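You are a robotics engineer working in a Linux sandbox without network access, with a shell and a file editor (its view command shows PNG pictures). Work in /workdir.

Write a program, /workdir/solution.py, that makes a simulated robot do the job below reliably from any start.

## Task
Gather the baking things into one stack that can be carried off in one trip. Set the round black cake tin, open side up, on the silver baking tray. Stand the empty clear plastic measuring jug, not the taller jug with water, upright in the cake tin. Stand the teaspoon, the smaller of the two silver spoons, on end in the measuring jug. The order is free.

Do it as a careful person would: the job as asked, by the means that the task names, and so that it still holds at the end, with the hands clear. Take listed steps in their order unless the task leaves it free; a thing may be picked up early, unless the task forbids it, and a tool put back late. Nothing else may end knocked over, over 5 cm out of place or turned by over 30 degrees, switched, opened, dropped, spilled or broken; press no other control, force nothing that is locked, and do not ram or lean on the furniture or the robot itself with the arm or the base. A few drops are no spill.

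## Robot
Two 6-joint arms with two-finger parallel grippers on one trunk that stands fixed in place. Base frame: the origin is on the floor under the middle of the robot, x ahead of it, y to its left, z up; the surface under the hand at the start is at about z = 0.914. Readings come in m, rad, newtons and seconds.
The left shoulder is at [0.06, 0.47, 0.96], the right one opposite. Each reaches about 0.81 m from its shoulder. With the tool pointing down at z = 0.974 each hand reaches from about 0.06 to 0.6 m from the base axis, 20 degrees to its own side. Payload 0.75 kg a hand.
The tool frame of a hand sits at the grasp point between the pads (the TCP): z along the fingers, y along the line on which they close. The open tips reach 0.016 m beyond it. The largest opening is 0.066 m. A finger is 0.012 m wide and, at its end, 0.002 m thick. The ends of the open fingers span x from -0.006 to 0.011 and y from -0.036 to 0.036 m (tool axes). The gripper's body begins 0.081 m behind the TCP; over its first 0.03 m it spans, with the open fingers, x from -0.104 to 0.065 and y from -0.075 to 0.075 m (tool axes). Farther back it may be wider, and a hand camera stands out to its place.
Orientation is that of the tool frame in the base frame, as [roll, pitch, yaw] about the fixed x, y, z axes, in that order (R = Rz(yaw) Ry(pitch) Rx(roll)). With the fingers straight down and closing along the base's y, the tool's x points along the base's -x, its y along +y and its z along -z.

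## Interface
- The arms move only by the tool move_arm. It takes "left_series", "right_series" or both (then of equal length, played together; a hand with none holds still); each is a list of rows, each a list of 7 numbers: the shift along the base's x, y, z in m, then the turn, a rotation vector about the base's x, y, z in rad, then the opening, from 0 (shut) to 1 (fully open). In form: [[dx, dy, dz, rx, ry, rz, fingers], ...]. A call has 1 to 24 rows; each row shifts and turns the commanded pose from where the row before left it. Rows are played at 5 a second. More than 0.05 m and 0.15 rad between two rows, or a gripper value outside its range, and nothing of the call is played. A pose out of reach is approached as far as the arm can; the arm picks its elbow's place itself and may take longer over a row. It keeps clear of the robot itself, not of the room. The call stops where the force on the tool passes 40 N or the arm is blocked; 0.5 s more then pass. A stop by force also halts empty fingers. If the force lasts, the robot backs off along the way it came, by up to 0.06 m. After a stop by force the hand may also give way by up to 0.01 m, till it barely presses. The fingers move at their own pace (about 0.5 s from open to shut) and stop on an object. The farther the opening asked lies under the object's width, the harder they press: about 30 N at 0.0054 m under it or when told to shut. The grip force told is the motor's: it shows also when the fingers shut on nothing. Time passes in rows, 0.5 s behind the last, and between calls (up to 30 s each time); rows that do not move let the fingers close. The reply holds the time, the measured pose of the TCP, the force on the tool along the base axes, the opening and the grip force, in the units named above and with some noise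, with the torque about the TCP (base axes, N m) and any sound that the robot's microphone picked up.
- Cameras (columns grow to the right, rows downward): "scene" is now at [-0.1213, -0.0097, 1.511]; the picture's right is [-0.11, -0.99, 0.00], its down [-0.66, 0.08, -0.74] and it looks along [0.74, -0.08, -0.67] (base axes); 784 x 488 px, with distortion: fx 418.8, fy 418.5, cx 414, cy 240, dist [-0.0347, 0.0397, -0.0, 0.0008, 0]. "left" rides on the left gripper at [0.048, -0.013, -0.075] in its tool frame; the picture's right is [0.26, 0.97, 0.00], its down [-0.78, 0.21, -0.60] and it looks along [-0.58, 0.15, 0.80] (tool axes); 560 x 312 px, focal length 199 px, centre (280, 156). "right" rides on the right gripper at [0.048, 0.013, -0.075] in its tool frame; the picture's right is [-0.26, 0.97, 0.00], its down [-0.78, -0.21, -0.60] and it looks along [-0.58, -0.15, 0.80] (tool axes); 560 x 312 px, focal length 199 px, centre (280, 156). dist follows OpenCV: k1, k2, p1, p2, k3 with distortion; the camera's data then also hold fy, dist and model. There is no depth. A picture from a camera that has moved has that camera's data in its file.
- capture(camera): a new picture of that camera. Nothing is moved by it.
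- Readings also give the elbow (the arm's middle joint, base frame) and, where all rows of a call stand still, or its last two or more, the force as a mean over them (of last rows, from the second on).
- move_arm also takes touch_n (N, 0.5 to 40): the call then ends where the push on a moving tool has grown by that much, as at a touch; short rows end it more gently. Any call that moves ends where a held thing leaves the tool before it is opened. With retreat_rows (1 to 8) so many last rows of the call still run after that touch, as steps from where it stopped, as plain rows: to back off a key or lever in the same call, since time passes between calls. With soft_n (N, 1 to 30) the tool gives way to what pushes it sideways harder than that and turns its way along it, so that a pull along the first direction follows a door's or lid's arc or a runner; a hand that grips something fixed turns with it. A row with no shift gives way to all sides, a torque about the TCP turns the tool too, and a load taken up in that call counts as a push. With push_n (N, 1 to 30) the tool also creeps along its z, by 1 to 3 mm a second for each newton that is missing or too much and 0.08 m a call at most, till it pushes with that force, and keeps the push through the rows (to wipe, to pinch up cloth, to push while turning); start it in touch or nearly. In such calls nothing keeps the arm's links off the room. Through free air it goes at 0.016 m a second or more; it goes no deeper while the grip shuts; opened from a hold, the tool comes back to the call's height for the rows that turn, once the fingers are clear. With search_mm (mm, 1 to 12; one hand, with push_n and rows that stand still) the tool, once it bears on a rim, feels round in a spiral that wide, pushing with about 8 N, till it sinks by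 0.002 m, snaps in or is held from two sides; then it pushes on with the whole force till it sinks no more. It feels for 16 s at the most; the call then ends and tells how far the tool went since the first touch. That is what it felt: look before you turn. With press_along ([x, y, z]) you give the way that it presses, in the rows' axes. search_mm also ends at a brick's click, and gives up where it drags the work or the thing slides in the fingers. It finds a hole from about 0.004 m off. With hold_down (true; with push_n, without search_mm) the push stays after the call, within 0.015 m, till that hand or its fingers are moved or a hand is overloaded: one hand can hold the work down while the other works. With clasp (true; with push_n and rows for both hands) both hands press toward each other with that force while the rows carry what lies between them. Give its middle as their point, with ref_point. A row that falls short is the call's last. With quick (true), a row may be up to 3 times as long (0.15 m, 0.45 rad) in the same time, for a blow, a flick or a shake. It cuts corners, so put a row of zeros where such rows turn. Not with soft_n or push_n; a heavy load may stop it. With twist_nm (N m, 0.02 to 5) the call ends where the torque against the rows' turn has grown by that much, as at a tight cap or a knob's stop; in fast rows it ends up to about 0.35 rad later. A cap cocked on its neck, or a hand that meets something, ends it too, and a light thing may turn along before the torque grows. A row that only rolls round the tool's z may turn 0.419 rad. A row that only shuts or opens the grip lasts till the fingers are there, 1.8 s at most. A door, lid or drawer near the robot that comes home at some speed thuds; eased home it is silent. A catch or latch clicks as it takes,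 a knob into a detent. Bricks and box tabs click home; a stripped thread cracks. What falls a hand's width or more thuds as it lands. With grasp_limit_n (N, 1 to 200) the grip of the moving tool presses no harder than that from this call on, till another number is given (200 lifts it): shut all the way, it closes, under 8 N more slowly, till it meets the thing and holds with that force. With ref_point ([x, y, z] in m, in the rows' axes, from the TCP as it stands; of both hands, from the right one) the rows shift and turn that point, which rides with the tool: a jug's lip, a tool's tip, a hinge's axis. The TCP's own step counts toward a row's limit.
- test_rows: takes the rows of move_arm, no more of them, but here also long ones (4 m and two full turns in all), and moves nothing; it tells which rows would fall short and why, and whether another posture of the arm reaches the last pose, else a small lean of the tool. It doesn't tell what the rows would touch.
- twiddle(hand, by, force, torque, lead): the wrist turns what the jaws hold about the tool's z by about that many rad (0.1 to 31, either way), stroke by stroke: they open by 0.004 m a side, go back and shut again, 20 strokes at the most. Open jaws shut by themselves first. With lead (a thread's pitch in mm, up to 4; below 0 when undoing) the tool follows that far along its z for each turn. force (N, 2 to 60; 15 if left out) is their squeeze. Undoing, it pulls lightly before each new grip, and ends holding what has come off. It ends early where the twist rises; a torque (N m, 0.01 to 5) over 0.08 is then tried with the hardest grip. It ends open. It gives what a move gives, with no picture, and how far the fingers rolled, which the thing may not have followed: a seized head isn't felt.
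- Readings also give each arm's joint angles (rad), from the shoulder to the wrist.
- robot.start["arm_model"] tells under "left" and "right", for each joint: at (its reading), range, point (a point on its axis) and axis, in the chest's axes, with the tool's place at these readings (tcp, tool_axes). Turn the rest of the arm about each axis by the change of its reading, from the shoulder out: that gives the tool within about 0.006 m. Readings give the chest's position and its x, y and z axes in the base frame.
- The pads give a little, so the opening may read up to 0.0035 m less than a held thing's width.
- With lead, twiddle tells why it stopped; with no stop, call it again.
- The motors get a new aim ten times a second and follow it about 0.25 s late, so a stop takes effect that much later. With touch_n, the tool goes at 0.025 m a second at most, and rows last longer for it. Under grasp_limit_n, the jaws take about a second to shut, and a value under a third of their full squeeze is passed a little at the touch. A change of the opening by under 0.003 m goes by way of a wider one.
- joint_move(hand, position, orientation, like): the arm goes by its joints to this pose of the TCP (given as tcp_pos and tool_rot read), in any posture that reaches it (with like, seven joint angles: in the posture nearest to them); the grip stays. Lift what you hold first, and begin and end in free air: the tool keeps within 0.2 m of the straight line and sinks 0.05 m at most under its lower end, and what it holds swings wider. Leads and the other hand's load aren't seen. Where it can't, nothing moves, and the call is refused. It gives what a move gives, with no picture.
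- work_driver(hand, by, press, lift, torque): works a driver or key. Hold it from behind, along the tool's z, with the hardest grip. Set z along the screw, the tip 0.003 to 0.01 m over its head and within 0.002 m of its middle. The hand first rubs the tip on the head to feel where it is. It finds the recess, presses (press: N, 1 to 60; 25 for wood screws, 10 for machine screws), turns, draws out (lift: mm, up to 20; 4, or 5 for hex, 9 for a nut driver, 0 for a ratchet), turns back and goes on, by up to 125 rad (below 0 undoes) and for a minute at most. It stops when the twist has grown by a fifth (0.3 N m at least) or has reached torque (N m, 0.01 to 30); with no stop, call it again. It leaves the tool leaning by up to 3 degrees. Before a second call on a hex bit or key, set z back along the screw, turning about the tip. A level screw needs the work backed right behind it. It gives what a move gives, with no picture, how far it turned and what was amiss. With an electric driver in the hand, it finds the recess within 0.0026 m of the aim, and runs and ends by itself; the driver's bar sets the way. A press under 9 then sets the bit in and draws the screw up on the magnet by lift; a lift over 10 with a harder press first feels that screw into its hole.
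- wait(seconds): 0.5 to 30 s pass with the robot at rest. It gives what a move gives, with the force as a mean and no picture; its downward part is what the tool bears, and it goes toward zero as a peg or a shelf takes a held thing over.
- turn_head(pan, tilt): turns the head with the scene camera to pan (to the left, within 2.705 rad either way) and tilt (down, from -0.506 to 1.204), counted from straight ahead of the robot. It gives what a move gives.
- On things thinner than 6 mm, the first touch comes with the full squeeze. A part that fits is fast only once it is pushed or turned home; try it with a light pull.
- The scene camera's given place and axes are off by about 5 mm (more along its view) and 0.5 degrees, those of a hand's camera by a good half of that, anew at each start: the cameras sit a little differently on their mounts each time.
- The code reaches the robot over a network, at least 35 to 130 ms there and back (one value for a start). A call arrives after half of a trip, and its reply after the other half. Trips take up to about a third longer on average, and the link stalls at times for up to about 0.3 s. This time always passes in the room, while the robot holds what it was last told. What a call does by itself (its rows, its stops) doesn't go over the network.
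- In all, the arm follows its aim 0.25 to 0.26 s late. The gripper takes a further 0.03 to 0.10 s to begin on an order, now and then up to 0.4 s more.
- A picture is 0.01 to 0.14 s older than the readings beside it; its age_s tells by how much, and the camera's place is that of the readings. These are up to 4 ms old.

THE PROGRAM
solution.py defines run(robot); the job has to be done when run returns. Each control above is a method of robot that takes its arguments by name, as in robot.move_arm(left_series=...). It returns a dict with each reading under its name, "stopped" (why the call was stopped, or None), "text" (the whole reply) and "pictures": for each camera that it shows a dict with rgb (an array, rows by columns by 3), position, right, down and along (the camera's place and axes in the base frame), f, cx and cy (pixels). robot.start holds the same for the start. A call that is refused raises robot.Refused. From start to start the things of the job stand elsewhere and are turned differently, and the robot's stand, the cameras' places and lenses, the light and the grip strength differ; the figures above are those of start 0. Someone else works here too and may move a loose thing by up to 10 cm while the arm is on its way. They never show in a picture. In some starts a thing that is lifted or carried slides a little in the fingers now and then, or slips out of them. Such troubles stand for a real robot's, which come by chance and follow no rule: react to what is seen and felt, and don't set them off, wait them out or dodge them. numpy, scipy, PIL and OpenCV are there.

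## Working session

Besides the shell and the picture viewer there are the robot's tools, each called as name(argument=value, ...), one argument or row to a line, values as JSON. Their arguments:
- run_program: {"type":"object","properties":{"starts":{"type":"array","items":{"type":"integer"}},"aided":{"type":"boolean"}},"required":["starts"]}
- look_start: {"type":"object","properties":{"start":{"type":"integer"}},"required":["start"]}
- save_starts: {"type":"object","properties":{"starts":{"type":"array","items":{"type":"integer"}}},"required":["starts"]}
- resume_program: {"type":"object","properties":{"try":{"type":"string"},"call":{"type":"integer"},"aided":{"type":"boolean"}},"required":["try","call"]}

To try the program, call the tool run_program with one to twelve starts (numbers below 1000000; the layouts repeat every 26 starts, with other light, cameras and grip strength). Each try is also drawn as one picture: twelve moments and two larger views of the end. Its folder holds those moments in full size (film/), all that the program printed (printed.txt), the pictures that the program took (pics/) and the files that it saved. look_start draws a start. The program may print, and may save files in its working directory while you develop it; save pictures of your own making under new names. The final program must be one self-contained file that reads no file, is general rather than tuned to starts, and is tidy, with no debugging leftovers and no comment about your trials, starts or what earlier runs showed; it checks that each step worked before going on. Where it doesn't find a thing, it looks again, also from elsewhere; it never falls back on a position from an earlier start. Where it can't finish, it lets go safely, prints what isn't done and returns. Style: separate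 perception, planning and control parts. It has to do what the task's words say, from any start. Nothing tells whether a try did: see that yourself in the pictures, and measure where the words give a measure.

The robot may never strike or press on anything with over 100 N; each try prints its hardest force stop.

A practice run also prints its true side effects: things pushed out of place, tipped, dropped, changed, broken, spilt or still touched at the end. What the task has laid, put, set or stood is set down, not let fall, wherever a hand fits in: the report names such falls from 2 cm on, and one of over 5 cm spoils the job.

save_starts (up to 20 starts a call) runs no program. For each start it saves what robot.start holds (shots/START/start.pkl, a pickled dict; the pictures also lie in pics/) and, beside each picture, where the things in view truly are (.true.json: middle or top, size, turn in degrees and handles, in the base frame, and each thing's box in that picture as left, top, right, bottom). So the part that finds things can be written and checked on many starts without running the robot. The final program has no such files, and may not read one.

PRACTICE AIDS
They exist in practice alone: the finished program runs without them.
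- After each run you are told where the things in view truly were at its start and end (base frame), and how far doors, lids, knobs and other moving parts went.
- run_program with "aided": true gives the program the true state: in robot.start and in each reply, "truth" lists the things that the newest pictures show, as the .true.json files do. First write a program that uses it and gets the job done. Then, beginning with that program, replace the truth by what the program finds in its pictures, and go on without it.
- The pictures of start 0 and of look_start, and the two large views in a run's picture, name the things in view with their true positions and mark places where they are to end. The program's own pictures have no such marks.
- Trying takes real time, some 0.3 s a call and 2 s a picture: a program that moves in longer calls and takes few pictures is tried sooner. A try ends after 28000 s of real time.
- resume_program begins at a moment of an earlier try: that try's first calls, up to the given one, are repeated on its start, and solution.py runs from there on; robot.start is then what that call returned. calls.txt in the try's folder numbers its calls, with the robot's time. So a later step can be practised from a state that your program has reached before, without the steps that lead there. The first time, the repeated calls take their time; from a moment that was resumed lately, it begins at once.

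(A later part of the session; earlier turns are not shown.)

```bash
cd /workdir && cat src/d_plan.py
```

```text
# ============================== planning ==============================

class Setback(Exception):
    """A step did not go as planned; the scene has to be looked at afresh."""


def tool_axes(heading, lean=0.0, bank=0.0):
    """Fingers down and camera facing heading; lean swings the fingers that way, bank to the left of it."""
    return about(2, heading) @ about(0, bank) @ about(1, -np.asarray(lean)) @ np.diag([-1.0, 1.0, -1.0])


def gripper_points(width):
    """Points on the fingers and on the body of the gripper, in tool axes."""
    edges = np.concatenate([finger_corners(side, width).reshape(3, 4, 3) for side in (-1, 1)], 1)
    fingers = np.concatenate([np.linspace(edges[0], edges[1], 11), np.linspace(edges[1], edges[2], 4)[1:]]).reshape(-1, 3)
    return fingers, np.concatenate(GRIPPER_BODY)


class Kinematics:
    """Closed-form model of one arm. A posture is the swivel, the slopes of upper arm and forearm,
    and the twist, bend and roll of the wrist."""

    def __init__(self, start, side):
        model = start["arm_model"][side]
        joints = np.array(model["point"])
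        self.shoulder = joints[1] + np.array(start["chest position"])
        self.upper, self.fore = length(joints[3] - joints[1]), length(joints[5] - joints[3])
        self.hand = length(np.array(model["tcp"]) - joints[5])
        self.bend_limit, self.roll_limit = model["range"][5][1], model["range"][6][1]

    def wrist(self, position, axes):
        return position - self.hand * axes[..., 2] - self.shoulder

    def posture(self, position, axes):
        wrist = self.wrist(position, axes)
        a, b, span = self.upper, self.fore, length(wrist)
        rise = np.arcsin(wrist[..., 2] / span)
        upper = rise + np.arccos(np.clip((a * a + span * span - b * b) / (2 * a * span), -1, 1))
        fore = rise - np.arccos(np.clip((b * b + span * span - a * a) / (2 * b * span), -1, 1))
        m = np.swapaxes(about(2, bearing(wrist)) @ about(1, np.pi / 2 - fore), -1, -2) @ axes
        return np.stack([bearing(wrist), upper, fore, bearing(m[..., 2]), np.arccos(np.clip(m[..., 2, 2], -1, 1)),
                         np.arctan2(m[..., 2, 1], -m[..., 2, 0])], -1)

    def pose(self, posture):
        swivel, upper, fore, twist, bend, roll = np.moveaxis(posture, -1, 0)
        axes = about(2, swivel) @ about(1, np.pi / 2 - fore) @ about(2, twist) @ about(1, bend) @ about(2, roll)
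        out = self.upper * np.cos(upper) + self.fore * np.cos(fore)
        up = self.upper * np.sin(upper) + self.fore * np.sin(fore)
        return self.shoulder + out[..., None] * level(swivel) + up[..., None] * UP + self.hand * axes[..., 2], axes

    def strain(self, position, axes):
        """0 for a pose well inside the arm's ranges, 1 at the edge of what it can do."""
        wrist = self.wrist(position, axes)
        twist, bend, roll = np.moveaxis(self.posture(position, axes)[..., 3:], -1, 0)
        bend_limit = self.bend_limit - 0.45 * np.clip(-np.cos(roll), 0, 1)  # the bracket meets the forearm
        return np.maximum(0, np.max([
            (length(wrist) - self.upper - self.fore + 0.07) / 0.052, (0.15 - length(flat(wrist))) / 0.08,
            (bend - bend_limit + 0.3) / 0.23, (0.45 - bend) / 0.3,
            (np.abs(roll) - self.roll_limit + 0.2) / 0.13, (np.abs(twist) - 2.0) / 0.7], 0))

    def stretched(self, tool):
        return length(self.wrist(tool.position, tool.axes)) > self.upper + self.fore - 0.05

    def within_reach(self, position, axes):
        """The positions, drawn in toward the shoulder where the elbow would be straight."""
        wrist = self.wrist(position, axes)
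        farthest = np.sqrt(np.maximum((self.upper + self.fore - 0.009) ** 2 - wrist[..., 2] ** 2, 0))
        return position - unit(flat(wrist)) * np.maximum(length(flat(wrist)) - farthest, 0)[..., None]

    def solids(self, tool, width):
        """Convex solids that cover the arm, for masking it out of pictures."""
        swivel, upper = self.posture(tool.position, tool.axes)[:2]
        elbow = self.shoulder + self.upper * (np.cos(upper) * level(swivel) + np.sin(upper) * UP)
        wrist = self.shoulder + self.wrist(tool.position, tool.axes)
        ball = 0.05 * unit(grid(*[[-1, 1e-6, 1]] * 3))
        links = [np.concatenate([a + ball, b + ball]) for a, b in ((self.shoulder, elbow), (elbow, wrist))]
        return links + [tool.to_base(part) for part in GRIPPER_BODY + [finger_corners(side, width) for side in (-1, 1)]]


def effort(strain):
    return 2 * strain ** 3 + 20 * np.maximum(strain - 1, 0)


def crowding(distance, wanted):
    """Cost of a clearance that is smaller than wanted."""
    return 4 * np.maximum(1 - distance / wanted, 0) ** 2


def solid_distance(own, shape):
    """Distance of points, given in a thing's own axes, from that thing taken as solid."""
    above = own[..., 2] - shape.height
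    if shape is TRAY:
        beside = np.max(np.abs(own[..., :2]) - shape.half, -1)
    else:
        beside = length(flat(own)) - shape.rim
    distance = np.hypot(np.maximum(above, 0), np.maximum(beside, 0)) + np.minimum(np.maximum(above, beside), 0)
    return np.minimum(distance, handle_distance(own)) if shape is JUG else distance


def handle_distance(own):
    return length(own - np.clip(own, [0.055, -0.011, 0.025], [0.101, 0.011, 0.137]))


def clearance(points, things):
    """The smallest distance of each set of points from the things, a dict of shapes and their places."""
    distances = [solid_distance(place.to_own(points), shape).min(-1) for shape, place in things.items()]
    return np.min(distances + [np.ones(points.shape[:-2])], 0)


def fingers_hemmed_in(tool, width, things):
    fingers = tool.to_base(gripper_points(width)[0])
    return min(clearance(fingers, things), fingers[:, 2].min() - COUNTER_Z - 0.015) < 0.01


def plan_travel(kin, start, goal, things, carried):
    """Tool poses along a sweep of the joints, arched as far as the gripper and the carried points need."""
    a, b = kin.posture(start.position, start.axes), kin.posture(goal.position, goal.axes)
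    s = np.linspace(0, 1, 61)
    arches = np.arange(0, 0.61, 0.05)
    postures = a + s[:, None] * (b - a) + np.multiply.outer(np.outer(arches, np.sin(np.pi * s).clip(0) ** 0.7), [0, 1, 1, 0, 0, 0])
    positions, axes = kin.pose(postures)
    points = riding(positions, axes, np.concatenate([*gripper_points(MAX_OPENING), carried]))
    room = np.minimum(clearance(points, things), points[..., 2].min(-1) - COUNTER_Z - 0.03)
    wanted = np.minimum(0.045, np.minimum(room[:, :1] + 0.15 * s, room[:, -1:] + 0.15 * s[::-1]))
    best = np.argmin(np.max(wanted - room, 1) + 0.02 * arches)
    return [Place(p, r) for p, r in zip(positions[best], axes[best])]


def plan_rest(kin):
    """A pose out at the arm's own side, where it hides nothing from the scene camera."""
    swivel = 0.6 * np.sign(kin.shoulder[1])
    return Place(kin.shoulder + 0.22 * level(swivel) + 0.25 * UP, tool_axes(swivel, 0.15))


def plan_search(kin):
    """High poses from which the hand camera sees the counter ahead of the arm and ahead of the robot's middle."""
    swivels = -np.sign(kin.shoulder[1]) * np.array([0.1, 0.7])
    return [Place(kin.shoulder + 0.42 * level(swivel) + 0.3 * UP, tool_axes(swivel, 0.6)) for swivel in swivels]


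def plan_look(kin, target, distance, heading, lean, things, carried):
    """A tool pose from which the hand camera sees target between the fingertips, or past them if they are shut."""
    sight = np.array([-0.18, 0, 0.98] if len(carried) else [-0.36, 0, 0.93])
    swing, leans, far = grid(np.radians(np.arange(-180, 180, 10)), np.arange(-0.5, 0.9, 0.05), [0.85, 1.0, 1.15, 1.3]).T
    axes = tool_axes(heading + swing, leans)
    positions = target - apply(axes, np.array([0.048, 0, -0.075]) + np.outer(far * distance, sight))
    points = riding(positions, axes, np.concatenate([*gripper_points(MAX_OPENING), carried]))
    room = np.minimum(clearance(points, things), points[..., 2].min(-1) - COUNTER_Z - 0.02)
    best = np.argmin(effort(kin.strain(positions, axes)) + 3 * crowding(room, 0.035)
                     + 0.5 * swing ** 2 + 2 * (leans - lean) ** 2 + 5 * (far - 1) ** 2)
    return Place(positions[best], axes[best])


def pinch_poses(vessel, depth, around, side, lean):
    """Tool poses, from the vessel's foot, that pinch its wall depth below the rim at the bearing around."""
    heading = around - side * np.pi / 2
    z = vessel.height - depth
    ahead = 0.45 * depth * np.tan(lean)  # centres the leaning pads on the curved wall
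    positions = (vessel.radius(z) - 0.001) * level(around) + ahead[..., None] * level(heading) + z * UP
    return positions, tool_axes(heading, lean, -side * np.arctan(vessel.taper))


def raised(kin, positions, axes, feet, height, radius, tipping):
    """Tool poses raised with what they carry, and swung about its feet toward the shoulder, which shortens the reach."""
    tipping = np.asarray(tipping)[..., None]
    swing = turn(tipping * np.cross(UP, unit(flat(kin.shoulder - feet))))
    return feet + apply(swing, positions - feet) + (height + radius * np.sin(tipping)) * UP, swing @ axes


def plan_hover(kin, low, foot, height, radius):
    """The pose that holds a thing height above where low stands it, tipped no more than the reach calls for."""
    tipping = np.arange(0, 0.8, 0.025)
    positions, axes = raised(kin, low.position, low.axes, foot, height, radius, tipping)
    best = np.argmin(effort(kin.strain(positions, axes)) + 4 * tipping + 10 * tipping ** 2)
    return Place(positions[best], axes[best])


Transfer = namedtuple("Transfer", "grip middle yaw")
PINCH_DEPTH = {TIN: 0.028, JUG: 0.021}
CARRY_HEIGHT = {TIN: TRAY.height + 0.075, JUG: TIN.height + 0.055}  # clears the support even if it slides to the fingertips


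def seat(vessel, middle, yaw):
    """Where the foot goes for a place centred on middle: the jug's body and handle get the same room."""
    return middle - (0.022 if vessel is JUG else 0.0) * level(yaw)


def way_out(axes, vessel, room):
    """The shift that takes pinching fingers up and back until their tips have so much room above the rim."""
    way = UP - axes[..., 2]
    return way / way[..., 2:] * (PINCH_DEPTH[vessel] + TIP_REACH + room)


def jug_place_cost(kin, feet, yaw, tin):
    """The jug needs room in the tin; the hand that brings the spoon needs it near, with the handle out of the way."""
    extent = np.maximum(length(flat(feet - tin.position)) + JUG.radius(TIN.height), length(flat(feet + 0.101 * level(yaw) - tin.position)))
    return (3 * crowding(TIN.foot - extent, 0.021) + effort(np.maximum(length(flat(feet - kin.shoulder)) - 0.57, 0) / 0.075)
            + 0.3 * crowding(np.abs(wrap(yaw - bearing(kin.shoulder - feet))), 0.9))


def plan_transfer(kin, vessel, middles, things):
    """Chooses how to pinch a vessel, on which of the middles to set it down (the first is the best)
    and how it is turned there. The grip is the tool in the vessel's axes."""
    source = things[vessel]
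    around, side, lean = grid(np.radians(np.arange(-180, 180, 10)), [-1, 1], np.arange(0, 0.95, 0.1)).T
    offsets, own_axes = pinch_poses(vessel, PINCH_DEPTH[vessel], around, side, lean)
    picks, axes = source.to_base(offsets), source.axes @ own_axes
    fingers, body = (riding(picks, axes, part) for part in gripper_points(MAX_OPENING))
    points = np.concatenate([fingers, body], 1)
    strain = np.max([kin.strain(picks + shift, axes) for shift in (0, 0.04 * UP, way_out(axes, vessel, 0.03))], 0)
    cost = (effort(strain) + 1.5 * lean ** 3 + 0.1 * kin.posture(picks, axes)[:, 5] ** 2
            + crowding(clearance(points, {s: p for s, p in things.items() if s is not vessel}), 0.02)
            + crowding(vessel.wall_distance(source.to_own(body)).min(-1), 0.012))
    if vessel is JUG:
        cost += (crowding(handle_distance(source.to_own(points)).min(-1), 0.02)
                 + 3 * crowding(np.abs(around), 1.1) + 3 * crowding(np.pi - np.abs(around), 1.1))
    pick, which, swing = grid(np.argsort(cost)[:150], range(len(middles)), np.radians(np.arange(-120, 121, 10))).T
    pick, middle, yaw = pick.astype(int), middles[which.astype(int)], source.yaw + swing
    feet = seat(vessel, middle, yaw)
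    low, low_axes = feet + apply(about(2, yaw), offsets[pick]), about(2, yaw) @ own_axes[pick]
    far_strain = np.max([kin.strain(low, low_axes), kin.strain(low + way_out(low_axes, vessel, 0.02), low_axes),
                         kin.strain(*raised(kin, low, low_axes, feet, CARRY_HEIGHT[vessel], vessel.foot, 0.2))], 0)
    cost = cost[pick] + effort(far_strain) + 0.1 * swing ** 2 + 0.12 * which ** 2
    if vessel is JUG:
        cost += jug_place_cost(kin, feet, yaw, things[TIN])
    best = np.argmin(cost)
    if max(strain[pick[best]], far_strain[best]) > 1.2:
        return None
    return Transfer(Place(offsets[pick[best]], own_axes[pick[best]]), middle[best], yaw[best])


def between(start, end, share):
    """The pose that lies a share of the way from start to end."""
    return Place(start.position + share * (end.position - start.position),
                 turn(share * rotvec_of(end.axes @ start.axes.T)) @ start.axes)


def plan_carry(kin, vessel, held, tool, transfer):
    """Tool poses that level the held vessel, raise it before it nears its place and bring it above that place."""
    end = Place(seat(vessel, transfer.middle, transfer.yaw), about(2, transfer.yaw))
    start = Place(flat(held.position) + end.position * UP, about(2, held.yaw))
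    midway = between(start, end, max(1 - 0.25 / (length(end.position - start.position) + 1e-6), 0) if vessel is JUG else 0.0)
    return [plan_hover(kin, place.carrying(held.relative(tool)), place.position, CARRY_HEIGHT[vessel], vessel.foot)
            for place in (midway, end)]


def stands_on_tray(tin, tray):
    return bool(np.all(np.abs(tray.to_own(tin.position)[:2]) < TRAY.half - TIN.foot - 0.005))


def stands_in_tin(jug, tin):
    return length(flat(jug.position - tin.position)) < 0.055


def plan_tin_places(tray, jug_shoulder):
    """Places for the tin along the tray: from its middle, or what the arm with the jug reaches, toward the robot."""
    shoulder = flat(tray.to_own(jug_shoulder))
    along, across = np.clip([1.4, 0.4] * (length(shoulder) - np.array([0.6, 0.64])), 0, [0.06, 0.008])
    return tray.to_base(grid(np.sign(shoulder[0]) * np.arange(along, 0.061, 0.015), [np.sign(shoulder[1]) * across], [TRAY.floor]))


def plan_jug_places(tin, shoulder):
    """Places for the jug: from the tin's middle a little toward the arm."""
    return tin.position + TIN.floor * UP + np.outer([0, 0.008, 0.016], unit(flat(shoulder - tin.position)))


SPOON_OPENING = 0.038
SPOON_GRIP = np.array([-0.045, 0.0, 0.003])
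SPOON_TIP = np.array([TEASPOON.half_length, 0.0, 0.008])
SPOON_END = np.array([-TEASPOON.half_length, 0.0, 0.003])
FINGERTIPS = np.array([0.001, 0.0, TIP_REACH])

Insertion = namedtuple("Insertion", "above inside cost")
IMPOSSIBLE = 100


def plan_insertion(kin, held, things):
    """Tool poses above and in the jug for a spoon that lies at held in tool axes. It ends on its bowl's tip,
    slanting a little the way the fingers point."""
    jug, side = things[JUG], np.sign(held.axes[0, 0])
    upright = np.arccos(held.axes[2, 0])
    swing, slant, ahead, gap = grid(np.arange(-1.5, 1.6, 0.25), np.arange(0, 0.51, 0.07), np.arange(-0.028, 0.02, 0.007),
                                    [0.005, 0.009, 0.013, 0.018, 0.026, 0.034, 0.042]).T
    pointing = bearing(jug.position - kin.shoulder) + swing
    axes = tool_axes(pointing + np.pi * (side < 0), side * (upright - slant))
    feet = jug.position + ahead[:, None] * level(pointing) + np.outer(JUG.floor + gap, UP)
    positions = feet - axes @ held.to_base(SPOON_TIP)
    fingers, body = (riding(positions, axes, part) for part in gripper_points(0.014))
    own = jug.to_own(fingers)
    room = np.min([JUG.wall_distance(own).min(-1), handle_distance(own).min(-1), clearance(body, things),
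                   JUG.top - 0.009 - length(flat(jug.to_own(positions + axes @ held.to_base(SPOON_END))))], 0)
    strain = np.maximum(kin.strain(positions, axes), kin.strain(positions + 0.015 * UP, axes))
    cost = (effort(strain) + 3 * crowding(room, 0.01) + (gap / 0.011) ** 2 + 0.3 * swing ** 2 + 8 * (slant - 0.25) ** 2
            + (ahead / 0.025) ** 2 + IMPOSSIBLE * ((strain > 1.2) | (room < 0.003)))
    best = np.argmin(cost)
    inside = Place(positions[best], axes[best])
    return Insertion(plan_hover(kin, inside, feet[best], JUG.height + 0.036 - gap[best], 0.0), inside, cost[best])


def squared(spoon, tool):
    """The spoon as fingers that close on its handle leave it: between their tips and along their pads."""
    along = np.cross(tool.axes[:, 1], UP)
    axes = about(2, bearing(along * np.sign(along @ spoon.axes[:, 0])))
    tips = tool.to_base(FINGERTIPS)
    return Place(tips - axes @ [spoon.to_own(tips)[0], 0, SPOON_GRIP[2]], axes)


def plan_spoon_grip(kin, spoon, things):
    """The tool, in the spoon's axes, with its fingertips on the surface either side of the handle. It leans
    so that the fingers point toward the bowl, which lets the spoon hang deep in the jug."""
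    if clearance(spoon.to_base([SPOON_BOWL, SPOON_END]), things) < 0:
        return None
    skew, options = np.arange(-0.8, 0.81, 0.05), []
    bowls = spoon.to_base(SPOON_GRIP) + level(spoon.yaw + skew)[:, None] * np.array([[0.05], [0.08], [0.11]])
    for side, lean in grid([1, -1], [0.6, 0.5, 0.7, 0.4]):
        axes = tool_axes(spoon.yaw + np.pi * (side > 0) + skew, -side * lean)
        positions = spoon.to_base(SPOON_GRIP) - axes @ FINGERTIPS
        fingers, body = (riding(positions, axes, part) for part in gripper_points(SPOON_OPENING))
        strain = np.maximum(kin.strain(positions, axes), kin.strain(positions + 0.035 * UP, axes))
        room = np.min([clearance(body, things), clearance(fingers, things) + 0.01, body[..., 2].min(-1) - COUNTER_Z - 0.006], 0)
        cost = (effort(strain) + 3 * crowding(room, 0.025) + (10 + 20 * crowding(clearance(bowls, things), 0.025)) * skew ** 2
                + IMPOSSIBLE * ((strain > 1.15) | (room < 0.008)))
        best = np.argmin(cost)
        if cost[best] < IMPOSSIBLE:
            tool = Place(positions[best], axes[best])
            insertion = plan_insertion(kin, tool.relative(squared(spoon, tool)), things)
            options.append((cost[best] + 3 * (side < 0) + insertion.cost, tool))
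            if options[-1][0] < 2:
                break
    cost, tool = min(options, key=lambda option: option[0], default=(IMPOSSIBLE, None))
    return spoon.relative(tool) if cost < IMPOSSIBLE else None


NARROW_OPENING = 0.03


def plan_cramped_grip(kin, spoon, things):
    """The tool, in the spoon's axes, for whichever grip on its handle has the most room."""
    along, aside, side, skew, lean, bank = grid(np.arange(-0.052, 0.01, 0.014), [-0.004, 0, 0.004], [0, np.pi], np.linspace(-0.6, 0.6, 5),
                                                np.linspace(-0.6, 0.6, 7), np.linspace(-0.45, 0.45, 7)).T
    axes = tool_axes(spoon.yaw + side + skew, lean, bank)
    tips = spoon.to_base(np.stack([along, aside, np.full_like(along, SPOON_GRIP[2])], -1))
    positions = tips - axes @ FINGERTIPS
    points = riding(positions, axes, np.concatenate(gripper_points(NARROW_OPENING)))
    to_tin, to_jug = (clearance(points, {shape: things[shape]}) for shape in (TIN, JUG))
    to_rim = rim_distance(riding(tips, axes, grid([0], np.linspace(-0.55, 0.55, 7) * NARROW_OPENING, [0])), things[TRAY]).min(-1)
    strain = np.maximum(kin.strain(positions, axes), kin.strain(positions - 0.05 * axes[..., 2], axes))
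    cost = (effort(strain) + crowding(to_tin, 0.012) + crowding(to_jug, 0.02) + crowding(to_rim, 0.014)
            + 3 * skew ** 2 + lean ** 2 + 6 * bank ** 2 + (aside / 0.005) ** 2 + ((along + 0.02) / 0.04) ** 2
            + IMPOSSIBLE * ((strain > 1.15) | (to_tin < -0.005) | (to_jug < 0.005)))
    best = np.argmin(cost)
    return spoon.relative(Place(positions[best], axes[best])) if cost[best] < IMPOSSIBLE else None


def plan_spoon_spot(kin, grip, things, view):
    """A bare place beside the tray where a spoon in this grip can be laid down, to be gripped well afterwards."""
    tray = things[TRAY]
    toward = np.sign(tray.to_own(kin.shoulder))
    sites = tray.to_base(toward * grid([0.1, 0.05, 0.0], TRAY.half[1] + np.array([0.11, 0.15]), [0.0]))
    bare = bareness(view, sites[:, None] + area_points(0.008, 0.0, np.zeros(3), 0.085))
    which, yaw = grid(range(len(sites)), np.radians(np.arange(0, 360, 15))).T
    spots, axes = sites[which.astype(int)], about(2, yaw)
    cost = 30 * (1 - bare[which.astype(int)]) + 0.05 * which + 0.1 * wrap(yaw - bearing(spots - kin.shoulder)) ** 2
    for hand in (grip, Place(SPOON_GRIP + TIP_REACH * UP, tool_axes(np.pi, -0.6))):
        positions, turned = spots + axes @ hand.position, axes @ hand.axes
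        points = riding(positions, turned, np.concatenate(gripper_points(SPOON_OPENING)))
        cost += effort(kin.strain(positions + 0.03 * UP, turned)) + 3 * crowding(clearance(points, things), 0.04)
    return Place(spots[np.argmin(cost)], axes[np.argmin(cost)])
```

```bash
cd /workdir && cat src/e_control.py
```

```text
# ============================== control ==============================

class Arm:
    """One arm. Its pose is kept in the scene camera's frame: the reading less the error seen last."""

    def __init__(self, robot, side):
        self.robot, self.side = robot, side
        self.kin = Kinematics(robot.start, side)
        self.opening = MAX_OPENING
        self.load, self.felt_loss = None, False
        self.forget_error()
        self.read(robot.start)

    def read(self, reply):
        self.reading = Place(reply[f"{self.side}_tcp_pos"], Rotation.from_euler("xyz", reply[f"{self.side}_tool_rot"]).as_matrix())
        self.width = reply[f"{self.side}_grip_width"]

    @property
    def tool(self):
        return Place(self.reading.position - self.shift_error, self.reading.axes @ self.turn_error.T)

    @property
    def holding(self):
        return self.opening == 0 and self.width > 0.00055

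    @property
    def may_hold(self):
        """A spoon that has rolled flat between the pads hardly parts them."""
        return self.load and (self.holding or (self.load.shape is TEASPOON and not self.felt_loss))

    @property
    def carried(self):
        """Points on what the hand carries, in tool axes."""
        return self.load.place.to_base(self.load.shape.hull()) if self.load else np.zeros((0, 3))

    def align(self, seen, known):
        """Takes the reading's error from a thing that the hand camera has at seen and that stands at known;
        tells whether that error is small enough to be believed."""
        tool = known.carrying(seen.relative(self.tool))
        if length(self.reading.position - tool.position) > 0.035:
            return False
        self.shift_error, self.turn_error = self.reading.position - tool.position, tool.axes.T @ self.reading.axes
        return True

    def forget_error(self):
        self.shift_error, self.turn_error = np.zeros(3), np.eye(3)

    def look(self):
        view = View(self.robot.capture(camera=self.side)["pictures"][self.side])
        camera = self.tool.carrying(self.reading.relative(Place(view.position, view.axes)))
        view.position, view.axes = camera.position, camera.axes
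        return view.without([self.tool.to_base(finger_corners(side, self.width)) for side in (-1, 1)], 8)

    def play(self, rows, **options):
        """Plays rows of shifts and turns; tells why they were stopped, if they were."""
        rows = [[*map(float, row), self.opening / MAX_OPENING] for row in rows]
        for i in range(0, len(rows), 24):
            try:
                reply = self.robot.move_arm(**{f"{self.side}_series": rows[i:i + 24]}, **options)
            except self.robot.Refused as refusal:
                raise Setback(str(refusal)) from refusal
            self.read(reply)
            if reply["stopped"]:
                return reply["stopped"]
        return None

    def rows_through(self, poses, step, spin, ease=True):
        """Rows that pass through the poses at up to step metres and spin radians each, easing in and out."""
        poses = [self.tool] + list(poses)
        positions, turns = np.array([p.position for p in poses]), Rotation.from_matrix([p.axes for p in poses])
        spans = np.maximum(length(np.diff(positions, axis=0)) / step, (turns[1:] * turns[:-1].inv()).magnitude() / spin)
        marks = np.concatenate([[0], np.cumsum(spans + 1e-6)])
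        pace = np.ones(int(np.ceil(marks[-1])))
        if ease:
            pace = np.concatenate([[0.5], pace[1:], [0.5]])
        times = np.minimum(np.concatenate([[0], np.cumsum(pace)]) * marks[-1] / pace.sum(), marks[-1])
        positions = np.stack([np.interp(times, marks, column) for column in positions.T], 1)
        turns = Slerp(marks, turns)(times)
        positions[1:] = self.kin.within_reach(positions[1:] + self.shift_error, turns[1:].as_matrix() @ self.turn_error) - self.shift_error
        return np.hstack([np.diff(positions, axis=0), (turns[1:] * turns[:-1].inv()).as_rotvec()])

    def move(self, *poses, step=0.03, spin=0.12):
        for _ in range(2):
            held = self.load and self.holding
            stopped = self.play(self.rows_through(poses, step, spin))
            if held and not self.holding:
                self.felt_loss = bool(stopped)
                raise Setback(f"the {self.load.shape.name} is not in the fingers")
            if not stopped:
                return
            if not self.kin.stretched(self.reading):  # at a stretch, the joints' friction alone reads as a large force
                break
            poses = poses[np.argmin([length(pose.position - self.tool.position) for pose in poses]):]
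        raise Setback(stopped)

    def settle(self, pose, step=0.015, tolerance=0.004):
        """Moves to a pose and takes up what the soft joints leave of the way."""
        for _ in range(3):
            if length(pose.position - self.tool.position) < tolerance and length(rotvec_of(pose.axes @ self.tool.axes.T)) < 0.06:
                return
            self.move(pose, step=step)
        if length(pose.position - self.tool.position) > tolerance + 0.012:
            raise Setback(f"the {self.side} hand did not get where it was sent")

    def travel(self, goal, things):
        step, spin = (0.03, 0.11) if self.load else (0.045, 0.14)
        self.move(*plan_travel(self.kin, self.tool, goal, things, self.carried), step=step, spin=spin)

    def set_opening(self, opening):
        self.opening = opening
        self.play([np.zeros(6)])

    def press_down(self, rows):
        stopped = self.play([np.zeros(6)] * rows, push_n=4, press_along=[0, 0, -1])
        if stopped:
            raise Setback(stopped)

    def sink(self, rows, lowest):
        """Goes down until the tool, or what it holds, bears lightly on something; tells whether it did above lowest."""
        self.press_down(rows)
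        while self.tool.position[2] > lowest:
            before = self.tool.position[2]
            self.press_down(4)
            if before - self.tool.position[2] < 0.0012:
                return True
        return False

    def touch_down(self, z):
        """Sets the fingertips on the surface at height z and takes the reading's error from that.
        Beyond the surface's edge they stop a little below it."""
        reach = self.tool.position[2] - self.tool.to_base(gripper_points(self.width)[0])[:, 2].min()
        if self.sink(10, z + reach - 0.018):
            self.shift_error = self.shift_error + (self.tool.position[2] - reach - z) * UP

    def shut_on_surface(self):
        """Shuts the fingers with their tips kept on the surface, so that they catch a flat thing."""
        for self.opening, rows in ((0.016, 7), (0, 4)):
            self.press_down(rows)

    def rise(self, way, step=0.015):
        """Shifts the tool by way, and again if the soft joints leave it much too low."""
        goal = self.tool.shifted(way)
        for _ in range(3):
            self.move(goal, step=step)
            if self.tool.position[2] > goal.position[2] - 0.018:
                return

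    def let_go(self, opening, way):
        """Opens the fingers and draws them away."""
        self.load, self.felt_loss = None, False
        self.set_opening(opening)
        self.rise(way)
```

```bash
cd /workdir && cat src/c_percep.py
```

```text
# ============================== perception ==============================

class View:
    """A picture with its camera model and a mask of the pixels that nothing is known to hide."""

    def __init__(self, picture):
        self.rgb = np.asarray(picture["rgb"])
        self.position = np.array(picture["position"], float)
        u, _, vt = np.linalg.svd(np.stack([picture["right"], picture["down"], picture["along"]], 1))
        self.axes = u @ vt
        self.focal = np.array([picture["f"], picture.get("fy", picture["f"])], float)
        self.centre = np.array([picture["cx"], picture["cy"]], float) - 0.5
        self.dist = np.array(picture.get("dist", np.zeros(5)), float)
        self.usable = np.zeros(self.rgb.shape[:2], np.uint8)
        self.usable[5:-5, 5:-5] = 1
        self.log = np.log(self.rgb.astype(np.float32) + 10)
        self.known_slopes = {}
        self.least_share = 0.6  # an outline of which less is usable matches less well
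        self.tint = None  # replaces a thing's own tint where it is not seen against the counter

    def distort(self, xy):
        k1, k2, p1, p2, k3 = self.dist
        x, y = xy[..., 0], xy[..., 1]
        r2 = np.minimum(x * x + y * y, 3.0)
        radial = 1 + r2 * (k1 + r2 * (k2 + r2 * k3))
        return np.stack([x * radial + 2 * p1 * x * y + p2 * (r2 + 2 * x * x),
                         y * radial + 2 * p2 * x * y + p1 * (r2 + 2 * y * y)], -1)

    def project(self, points):
        local = (np.asarray(points) - self.position) @ self.axes
        xy = np.clip(local[..., :2] / np.maximum(local[..., 2:], 1e-3), -20, 20)
        return self.distort(xy) * self.focal + self.centre

    def scale(self, point):
        """Pixels per metre at a point."""
        return self.focal[0] / max((point - self.position) @ self.axes[:, 2], 0.03)

    def slopes(self, tint, blur):
        """The tinted picture's slopes to the right and downward."""
        tint = self.tint or tint
        if (tint, blur) not in self.known_slopes:
            image = self.log @ np.array(tint, np.float32)
            self.known_slopes[tint, blur] = [blur * ndimage.gaussian_filter(image, blur, order=o) for o in ((0, 1), (1, 0))]
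        return self.known_slopes[tint, blur]

    def without(self, solids, margin):
        """A copy in which the given convex solids, grown by margin pixels, are masked out."""
        hidden = np.zeros_like(self.usable)
        for corners in solids:
            ahead = corners[(corners - self.position) @ self.axes[:, 2] > 0.005]
            if len(ahead) > 2:
                cv2.fillConvexPoly(hidden, cv2.convexHull(np.round(self.project(ahead)).astype(np.int32)), 1)
        view = copy.copy(self)
        view.usable = self.usable * (cv2.dilate(hidden, np.ones((2 * margin + 1,) * 2, np.uint8)) == 0)
        return view


def sample(image, pixels, order=1):
    return ndimage.map_coordinates(image, [pixels[..., 1], pixels[..., 0]], order=order, mode="nearest")


def peaks(positions, scores, apart, count):
    """Indices of the best scores that lie some way apart."""
    chosen = []
    for i in np.argsort(-scores)[:3000]:
        if all(length(positions[i] - positions[j]) > apart for j in chosen):
            chosen.append(i)
            if len(chosen) == count:
                break
    return chosen


def area_points(spacing, z, around=None, radius=0.0):
    """A level grid over the work area, or over a disc around a point."""
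    if around is None:
        return grid(np.arange(*WORK_AREA[0], spacing), np.arange(*WORK_AREA[1], spacing), [z])
    steps = np.arange(-int(radius / spacing), int(radius / spacing) + 1) * spacing
    offsets = grid(steps, steps, [0.0])
    return flat(around) + z * UP + offsets[length(offsets) <= radius]


def best_of(places):
    return max(places, key=lambda place: place.match)


def outline_samples(view, shape, positions, axes, n):
    """For each position: outline points, their pixels, inward picture normals, visibility and usability."""
    points, tangents, inward, seen = shape.outline((view.position - positions) @ axes, n)
    points = positions[:, None] + points @ axes.T
    pixels = view.project(points)
    along = view.project(points + 1e-3 * tangents @ axes.T) - pixels
    normals = unit(np.stack([-along[..., 1], along[..., 0]], -1) + 1e-9)
    normals *= np.sign(np.sum(normals * (view.project(points + 1e-3 * inward @ axes.T) - pixels), -1, keepdims=True))
    return points, pixels, normals, seen, seen & (sample(view.usable, pixels, 0) > 0)


def edge_agreement(slope_images, pixels, normals):
    """1 where the picture rises clearly along the normal, 0 where it is flat or rises another way."""
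    slope = np.stack([sample(image, pixels) for image in slope_images], -1)
    return (np.sum(slope * normals, -1) / np.hypot(length(slope), 0.012)) ** 3


def outline_match(view, shape, positions, axes, blur, n=40):
    """How well the picture's edges follow the outline at each of the positions, from -1 to 1."""
    scores = []
    for i in range(0, len(positions), 2000):
        _, pixels, normals, seen, usable = outline_samples(view, shape, positions[i:i + 2000], axes, n)
        agreement = edge_agreement(view.slopes(shape.tint, blur), pixels, normals)
        scores.append(np.sum(agreement * usable, 1) / np.maximum(usable.sum(1), view.least_share * seen.sum(1)))
    return np.concatenate(scores)


def nearest_edges(view, shape, place, reach):
    """Outline points, how fast each crosses its edge as it moves, that edge's distance in pixels and its strength."""
    points, pixels, normals, _, usable = outline_samples(view, shape, place.position[None], place.axes, 100)
    points, pixels, normals = points[usable], pixels[usable], normals[usable]
    steps = np.arange(-reach, reach + 0.01, 0.2)
    probes = pixels[:, None] + steps[:, None] * normals[:, None]
    rise = sum(sample(image, probes) * normals[:, k, None] for k, image in enumerate(view.slopes(shape.tint, 0.8)))
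    rise = ndimage.gaussian_filter1d(rise, 2.5, axis=1)
    best = np.argmax(rise * np.exp(-0.5 * (steps / reach) ** 2), 1)
    strength = np.clip(rise[np.arange(len(best)), best] / 0.03, 0, 1) * (best > 0) * (best < len(steps) - 1)
    rates = np.stack([np.sum((view.project(points + 1e-4 * e) - pixels) * normals, -1) / 1e-4 for e in np.eye(3)], 1)
    return points, rates, steps[best], strength


def fit_outline(views, shape, guess, spread, prior=None, pivot=None, reaches=(6, 4, 3, 2, 2)):
    """Moves guess onto the pictures' edges. Spread tells how far it may shift, and turn about pivot, from prior."""
    prior = prior or guess
    pivot = prior.position if pivot is None else pivot
    stiffness = np.asarray(spread, float) ** -2

    def placed(x):
        swing = turn(x[3:])
        return Place(pivot + swing @ (prior.position - pivot) + x[:3], swing @ prior.axes)

    x = np.concatenate([np.zeros(3), rotvec_of(guess.axes @ prior.axes.T)])
    x[:3] = guess.position - placed(x).position
    for reach in reaches:
        points, rates, distance, strength = map(np.concatenate, zip(*(nearest_edges(v, shape, placed(x), reach) for v in views)))
        jacobian = np.hstack([rates, np.cross(points - pivot - x[:3], rates)])
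        change = np.zeros(6)
        for tolerance in np.array([1.0, 0.6, 0.35, 0.3]) * reach:
            weight = 0.45 * strength / (1 + ((distance - jacobian @ change) / tolerance) ** 2) ** 2
            change = np.linalg.solve(jacobian.T @ (weight[:, None] * jacobian) + np.diag(stiffness),
                                     jacobian.T @ (weight * distance) - stiffness * x)
        x = x + change
    place = placed(x)
    place.match = np.mean([outline_match(view, shape, place.position[None], place.axes, 1.0, 100) for view in views])
    return place


STANDING = (0.05, 0.05, 0.0005, 0.002, 0.002, 0.3)


def find_vessel(view, vessel, z=COUNTER_Z, around=None, radius=0.0):
    """The best match for a vessel that stands upright at height z."""
    positions = area_points(0.01 if around is None else 0.006, z, around, radius)
    scores = outline_match(view, vessel, positions, np.eye(3), 1.8)
    fit = best_of(fit_outline([view], vessel, Place(positions[i]), STANDING) for i in peaks(positions, scores, 0.02, 5))
    return Place(fit.position, match=fit.match)


def find_tray(view, around=None, radius=0.0):
    positions = area_points(0.016, COUNTER_Z, around, radius)
    yaws = np.radians(np.arange(-90, 90, 6))
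    scores = np.array([outline_match(view, TRAY, positions, about(2, yaw), 3.0, 24) for yaw in yaws])
    guesses = [Place(positions[i], about(2, yaws[np.argmax(scores[:, i])])) for i in peaks(positions, scores.max(0), 0.02, 10)]
    fit = best_of(fit_outline([view], TRAY, guess, (0.05, 0.05, 0.006, 0.002, 0.002, 0.3), reaches=(10, 7, 5, 3, 2, 2))
                  for guess in guesses)
    return Place(fit.position, about(2, fit.yaw), fit.match)


def find_again(view, shape, known):
    """Where a standing thing is now: its known place, unless another one nearby matches clearly better."""
    view = copy.copy(view)
    view.least_share = 0.3
    near = find_tray(view, known.position, 0.12) if shape is TRAY else find_vessel(view, shape, known.position[2], known.position, 0.12)
    same = outline_match(view, shape, area_points(0.0015, known.position[2], known.position, 0.005), known.axes, 1.0, 100).max()
    if near.match < max(same + 0.1, 0.5) or length(flat(near.position - known.position)) < 0.007:
        return known
    return near.shifted((known.position - near.position) * UP)


def past(view, shape, place):
    """The view without what a thing covers."""
    return view.without([place.to_base(shape.hull())], 3)


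def into_tin(view, tin):
    """The view for a thing that stands in the tin."""
    view = view.without(tin.to_base(TIN.near_wall(tin.to_own(view.position))), 2)
    view.tint = BRIGHT
    return view


def find_jug(view, tin, left_in_tin=None):
    """The measuring jug with the way its handle points, whether it stands on the counter or in the tin."""
    outside, inside = past(view, TIN, tin), into_tin(view, tin)
    on_counter = find_vessel(outside, JUG)
    in_tin = find_vessel(inside, JUG, tin.position[2] + TIN.floor, tin.position, 0.05)
    if on_counter.match > in_tin.match + (0.35 if left_in_tin else 0.2):  # less of the jug shows in the tin
        return with_handle([outside], on_counter, np.inf)
    if left_in_tin:
        return with_handle([inside], Place(in_tin.position, left_in_tin.axes, in_tin.match), 0.7)
    return with_handle([inside], in_tin, np.inf)


def find_from_hand(view, shape, expected, tcp):
    """Finds a thing in a hand camera's view, which may be off by a shift and by a turn about the TCP."""
    across = np.linalg.svd((expected.position + UP * shape.height / 2 - view.position)[None])[2][1:]
    steps = np.linspace(-0.045, 0.045, 19)
    positions = expected.position + grid(steps, steps) @ across
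    scores = outline_match(view, shape, positions, expected.axes, 2.5)
    return best_of(fit_outline([view], shape, Place(positions[i], expected.axes), (0.012, 0.012, 0.008, 0.03, 0.03, 0.03),
                               expected, tcp, (12, 9, 6, 4, 3, 2, 2)) for i in peaks(positions, scores, 0.009, 8))


def find_pinched(view, vessel, stood, tcp):
    """Finds a standing vessel that closing fingers at the TCP have drawn a little from where it stood."""
    return fit_outline([view], vessel, stood, (0.006, 0.006, 0.001, 0.03, 0.03, 0.12), pivot=tcp, reaches=(10, 8, 6, 4, 3, 2, 2))


def find_held(views, vessel, expected, tcp, play):
    """Finds a vessel that hangs from the TCP, up to about play metres sideways from where it is expected."""
    steps = np.linspace(-2.5, 2.5, 11) * play
    positions = expected.position + grid(steps, steps, np.arange(-0.06, 0.02, 0.006))
    scores = sum(outline_match(view, vessel, positions, expected.axes, 2.0) for view in views)
    return best_of(fit_outline(views, vessel, Place(positions[i], expected.axes), (play, play, 0.012, 0.07, 0.07, 0.05),
                               expected, tcp, (8, 6, 4, 3, 2, 2)) for i in peaks(positions, scores, 0.011, 8))


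HANDLE_YAWS = np.radians(np.arange(-180, 180, 2.0))


def handle_evidence(view, jug):
    """For each of HANDLE_YAWS, how clearly the view shows both edges of the jug's handle there."""
    axes = jug.axes @ about(2, HANDLE_YAWS - jug.yaw)
    tangent = unit(np.gradient(JUG_HANDLE, axis=0))
    centre = jug.position + np.einsum("mij,nj->mni", axes, JUG_HANDLE)
    thin = np.einsum("mij,nj->mni", axes, np.cross(tangent, [0, 1, 0]))
    across = unit(np.cross(np.einsum("mij,nj->mni", axes, tangent), centre - view.position))
    half = np.hypot(JUG_HANDLE_SECTION[0] * np.sum(across * thin, -1), JUG_HANDLE_SECTION[1] * np.sum(across * axes[:, None, :, 1], -1))
    slope_images, sides = view.slopes(PALE, 1.0), []
    for side in (-1, 1):
        pixels = view.project(centre + side * half[..., None] * across)
        agreement = edge_agreement(slope_images, pixels, unit(view.project(centre) - pixels + 1e-9))
        sides.append(np.mean(agreement * sample(view.usable, pixels, 0), 1))
    return np.minimum(*sides)


def with_handle(views, jug, doubt):
    """The jug turned about its axis to where its handle shows, within about doubt radians."""
    evidence = sum(handle_evidence(view, jug) for view in views) - (wrap(HANDLE_YAWS - jug.yaw) / doubt) ** 2
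    return Place(jug.position, jug.axes @ about(2, HANDLE_YAWS[np.argmax(evidence)] - jug.yaw), jug.match)


def propped(positions, axes, things):
    """Positions and axes of level teaspoons, tipped up on their bowls by the walls of the things that their handles cross."""
    pivot, reach = np.array([0.058, 0.0, 0.0]), np.linspace(0.02, 0.128, 28)
    feet = positions + axes @ pivot
    under = feet[:, None] - reach[:, None] * axes[:, None, :, 0]
    walls = np.max([(shape.wall_distance(place.to_own(under)) < 0.0025) * shape.height for shape, place in things.items()], 0)
    lift = np.maximum(walls - np.interp(reach, [0.036, 0.04, 0.11], [TRAY.height, 0.008, 0.0]), 0)
    axes = axes @ about(1, np.minimum(np.arctan2(lift, reach), np.arccos(reach / reach[-1])).max(1))
    return feet - axes @ pivot, axes


class Silhouettes:
    """An image, from 0 to 1, of where a view shows small things that lie around a point or rest on the props."""

    def __init__(self, view, point, image, usable, least_share=0.8, props=None):
        self.view, self.scale, self.image, self.usable = view, view.scale(point), image, usable
        self.least_share, self.props = least_share, props

    def matcher(self, spoon, blur):
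        """A function that correlates the silhouettes with a spoon lying at each of some positions and axes."""
        points, wanted, weights = spoon.pattern(1.5 * blur, blur)
        image = ndimage.gaussian_filter(self.image, blur * self.scale)

        def match(positions, axes):
            if self.props:
                positions, axes = propped(positions, axes, self.props)
            pixels = self.view.project(riding(positions, axes, points))
            weight = (sample(self.usable, pixels, 0) + 1e-6) * weights
            share = weight.sum(1) / weights.sum()
            weight /= weight.sum(1, keepdims=True)
            seen = sample(image, pixels)
            seen = seen - np.sum(weight * seen, 1, keepdims=True)
            model = wanted - np.sum(weight * wanted, 1, keepdims=True)
            spread = np.sqrt((np.sum(weight * seen ** 2, 1) + 0.08 ** 2) * np.sum(weight * model ** 2, 1))
            return np.sum(weight * seen * model, 1) / spread * np.minimum(1, share / self.least_share)

        return match


def grey_silhouettes(view, point, radius, least_share=0.8):
    """Narrow things that are greyer than the counter's wood. Shadows do not count, nor does the soft glare in a near view."""
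    scale, log = view.scale(point), np.log(ndimage.gaussian_filter(view.rgb.astype(np.float32), (0.5, 0.5, 0)) + 3)
    grey = log @ np.array([-1.5, 1.0, 0.5], np.float32)
    smooth, wide, long = cv2.medianBlur(grey, 5), int(0.05 * scale) + 1, int(0.11 * scale)
    ground = ndimage.grey_opening(smooth, (wide, wide))
    pixels = view.project(area_points(radius / 30, COUNTER_Z, point, radius))
    wood = np.percentile(np.append(sample(ground, pixels)[sample(view.usable, pixels, 0) > 0], 0), 20)
    usable = view.usable * (ground < wood + 0.3)
    for end in np.round(long * level(np.radians(np.arange(0, 180, 5)))[:, :2]).astype(int):
        line = cv2.line(np.zeros((2 * long + 1,) * 2, np.uint8), (long - end).tolist(), (long + end).tolist(), 1)
        ground = np.maximum(ground, cv2.dilate(cv2.erode(smooth, line, borderValue=-9), line[::-1, ::-1]))
    image = np.clip((np.abs(grey - ground - 0.02) - 0.04) / 0.14, 0, 1)
    if scale > 1200:
        sharp = np.clip(ndimage.gaussian_gradient_magnitude(view.log.mean(-1), 0.8) / 0.025 - 1, 0, 1)
        disc = cv2.getStructuringElement(cv2.MORPH_ELLIPSE, (int(0.015 * scale) | 1,) * 2)
        image = np.minimum(image, cv2.morphologyEx(sharp * usable, cv2.MORPH_CLOSE, disc))
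    return Silhouettes(view, point, image, usable, least_share)


def change(before, after, tints, play=1):
    """How far each pixel of a view, tinted in some ways, lies above those within play pixels of it in an earlier view."""
    old, new = (ndimage.gaussian_filter((view.log - np.median(view.log, (0, 1))) @ np.transpose(tints), (0.6, 0.6, 0)) for view in (before, after))
    return np.max(new - ndimage.maximum_filter(old, (2 * play + 1, 2 * play + 1, 1)), -1)


def new_silhouettes(before, after, point, props):
    """Things that have come into a view since an earlier one and are brighter or of another hue, unlike shadows."""
    tints = [(0.3, 0.3, 0.3), (-1.5, 0.3, 1.3), (1.5, -0.2, -1.1)]
    image = ndimage.grey_closing(np.clip((change(before, after, tints, 2) - 0.03) / 0.1, 0, 1), (4, 4))
    return Silhouettes(after, point, image, after.usable, props=props)


def climb(score, steps, rounds):
    """Pattern search from zero for the parameters that score best; score rates rows of parameters."""
    moves = grid(*[[0.0, -s, s] if s else [0.0] for s in steps])
    x, value = np.zeros(len(steps)), 0.0
    for _ in range(6 * rounds):
        values = score(x + moves)
        best = np.argmax(values)
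        x, value = x + moves[best], values[best]
        if best == 0:
            moves, rounds = moves / 2, rounds - 1
            if not rounds:
                break
    return x, value


def slid(spoon, x):
    """Positions and axes of a lying spoon after rows of shifts along and across it and turns."""
    return spoon.position + x[:, :2] @ spoon.axes.T[:2], about(2, x[:, 2]) @ spoon.axes


def fit_spoon(silhouettes, spoon, guess, trials=np.zeros((1, 3)), doubt=np.inf):
    """Slides and turns a lying spoon onto the picture, from the best of some trial moves on.
    Doubt is the shift along the spoon that would cost the whole match."""
    coarse, fine = (silhouettes.matcher(spoon, blur) for blur in (0.003, max(0.8 / silhouettes.scale, 0.001)))

    def score(match, x):
        return match(*slid(guess, x)) - (x[:, 0] / doubt) ** 2

    first = trials[np.argmax(score(coarse, trials))]
    x, value = climb(lambda x: score(fine, first + x), (0.004, 0.002, 0.04), 3)
    (position,), (axes,) = slid(guess, (first + x)[None])
    return Place(position, axes, value)


CUTLERY_RANGE = 1.0  # from farther away, kinds of cutlery look more and more alike


def best_teaspoon(silhouettes, sites, rivals=(), doubted=()):
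    """The best match for a teaspoon that lies with its bowl near one of the sites, leaving out those that
    rival cutlery explains better. A match counts for less at the doubted positions."""
    view, ring = silhouettes.view, level(np.arange(12) * np.pi / 6)
    inner, outer = (sample(silhouettes.image * silhouettes.usable, view.project(sites[:, None] + r * ring)).mean(1) for r in (0.008, 0.03))
    match = silhouettes.matcher(TEASPOON, 0.003)
    axes = about(2, np.radians(np.arange(0, 360, 4)))
    guesses = []
    for site in sites[peaks(sites, inner - outer, 0.005, 150)]:
        scores = match(site - axes @ SPOON_BOWL, axes)
        best = np.argmax(scores)
        guesses.append(Place(site - axes[best] @ SPOON_BOWL, axes[best], scores[best]))
    found, shifts = [], grid(np.arange(-0.024, 0.01, 0.006), [0], [0])
    for i in peaks(np.array([g.position for g in guesses]), np.array([g.match for g in guesses]), 0.015, 6):
        fit = fit_spoon(silhouettes, TEASPOON, guesses[i])
        unrivalled = all(fit_spoon(silhouettes, rival, fit, shifts).match < fit.match for rival in rivals)
        found.append(Place(fit.position, fit.axes, unrivalled * fit.match / max(length(fit.position - view.position) / CUTLERY_RANGE, 1)))
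    return max(found, key=lambda spoon: spoon.match - 0.1 * sum(length(spoon.position - p) < 0.03 for p in doubted))


def find_teaspoon(view, around, radius, rivals, doubted=()):
    """The teaspoon on the bare counter."""
    sites = area_points(0.006, COUNTER_Z + SPOON_BOWL[2], around, radius)
    return best_teaspoon(grey_silhouettes(view, sites.mean(0), radius + 0.04 if radius else 0.3), sites, rivals, doubted)


def find_fallen_teaspoon(before, after, around, radius, things):
    """The teaspoon where it did not lie before, which may be on or against the things."""
    spoon = best_teaspoon(new_silhouettes(before, after, around, things), area_points(0.006, COUNTER_Z + 0.01, around, radius))
    (position,), (axes,) = propped(spoon.position[None], spoon.axes[None], things)
    return Place(position, axes, spoon.match)


def find_teaspoon_handle(view, expected):
    """The teaspoon in a close view, placed by its handle: away from the fingers, the camera's error of aim tells more."""
    trials = grid(np.linspace(-0.03, 0.03, 21), np.linspace(-0.021, 0.021, 15), [-0.08, 0, 0.08])
    return fit_spoon(grey_silhouettes(view, expected.position, 0.06, 0.35), TEASPOON_HANDLE, expected, trials, 0.065)


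def bareness(view, points):
    """For each set of points on the counter, the share at which the view shows it smooth and of its usual colour."""
    colour, edges = ndimage.gaussian_filter(view.log @ PALE, 1.0), ndimage.gaussian_gradient_magnitude(view.log.mean(-1), 1.0)
    pixels = view.project(points)
    seen = sample(colour, pixels)
    return np.mean((np.abs(seen - np.median(seen)) < 0.2) & (sample(ndimage.maximum_filter(edges, 5), pixels) < 0.03), -1)


def spoon_evidence(before, after, jug):
    """The largest share of a line from the jug's floor to its wall along which two views from one place differ."""
    changed = ndimage.maximum_filter(change(before, after, np.vstack([np.eye(3), -np.eye(3)])) > 0.06, 3)
    x, y, heading, slant = grid(*[np.linspace(-0.04, 0.04, 9)] * 2, np.radians(np.arange(0, 360, 15)), np.arange(0.1, 0.9, 0.07)).T
    feet = np.stack([x, y, np.full_like(x, JUG.floor)], -1)
    along = np.sin(slant)[:, None] * level(heading) + np.outer(np.cos(slant), UP)
    lines = feet[:, None] + np.linspace(0, 2 * TEASPOON.half_length, 40)[:, None] * along[:, None]
    lines = lines[np.abs(length(flat(lines[:, -1])) - JUG.top + 0.008) < 0.01]
    return sample(changed.astype(np.uint8), after.project(jug.to_base(lines)), 0).mean(1).max()
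```

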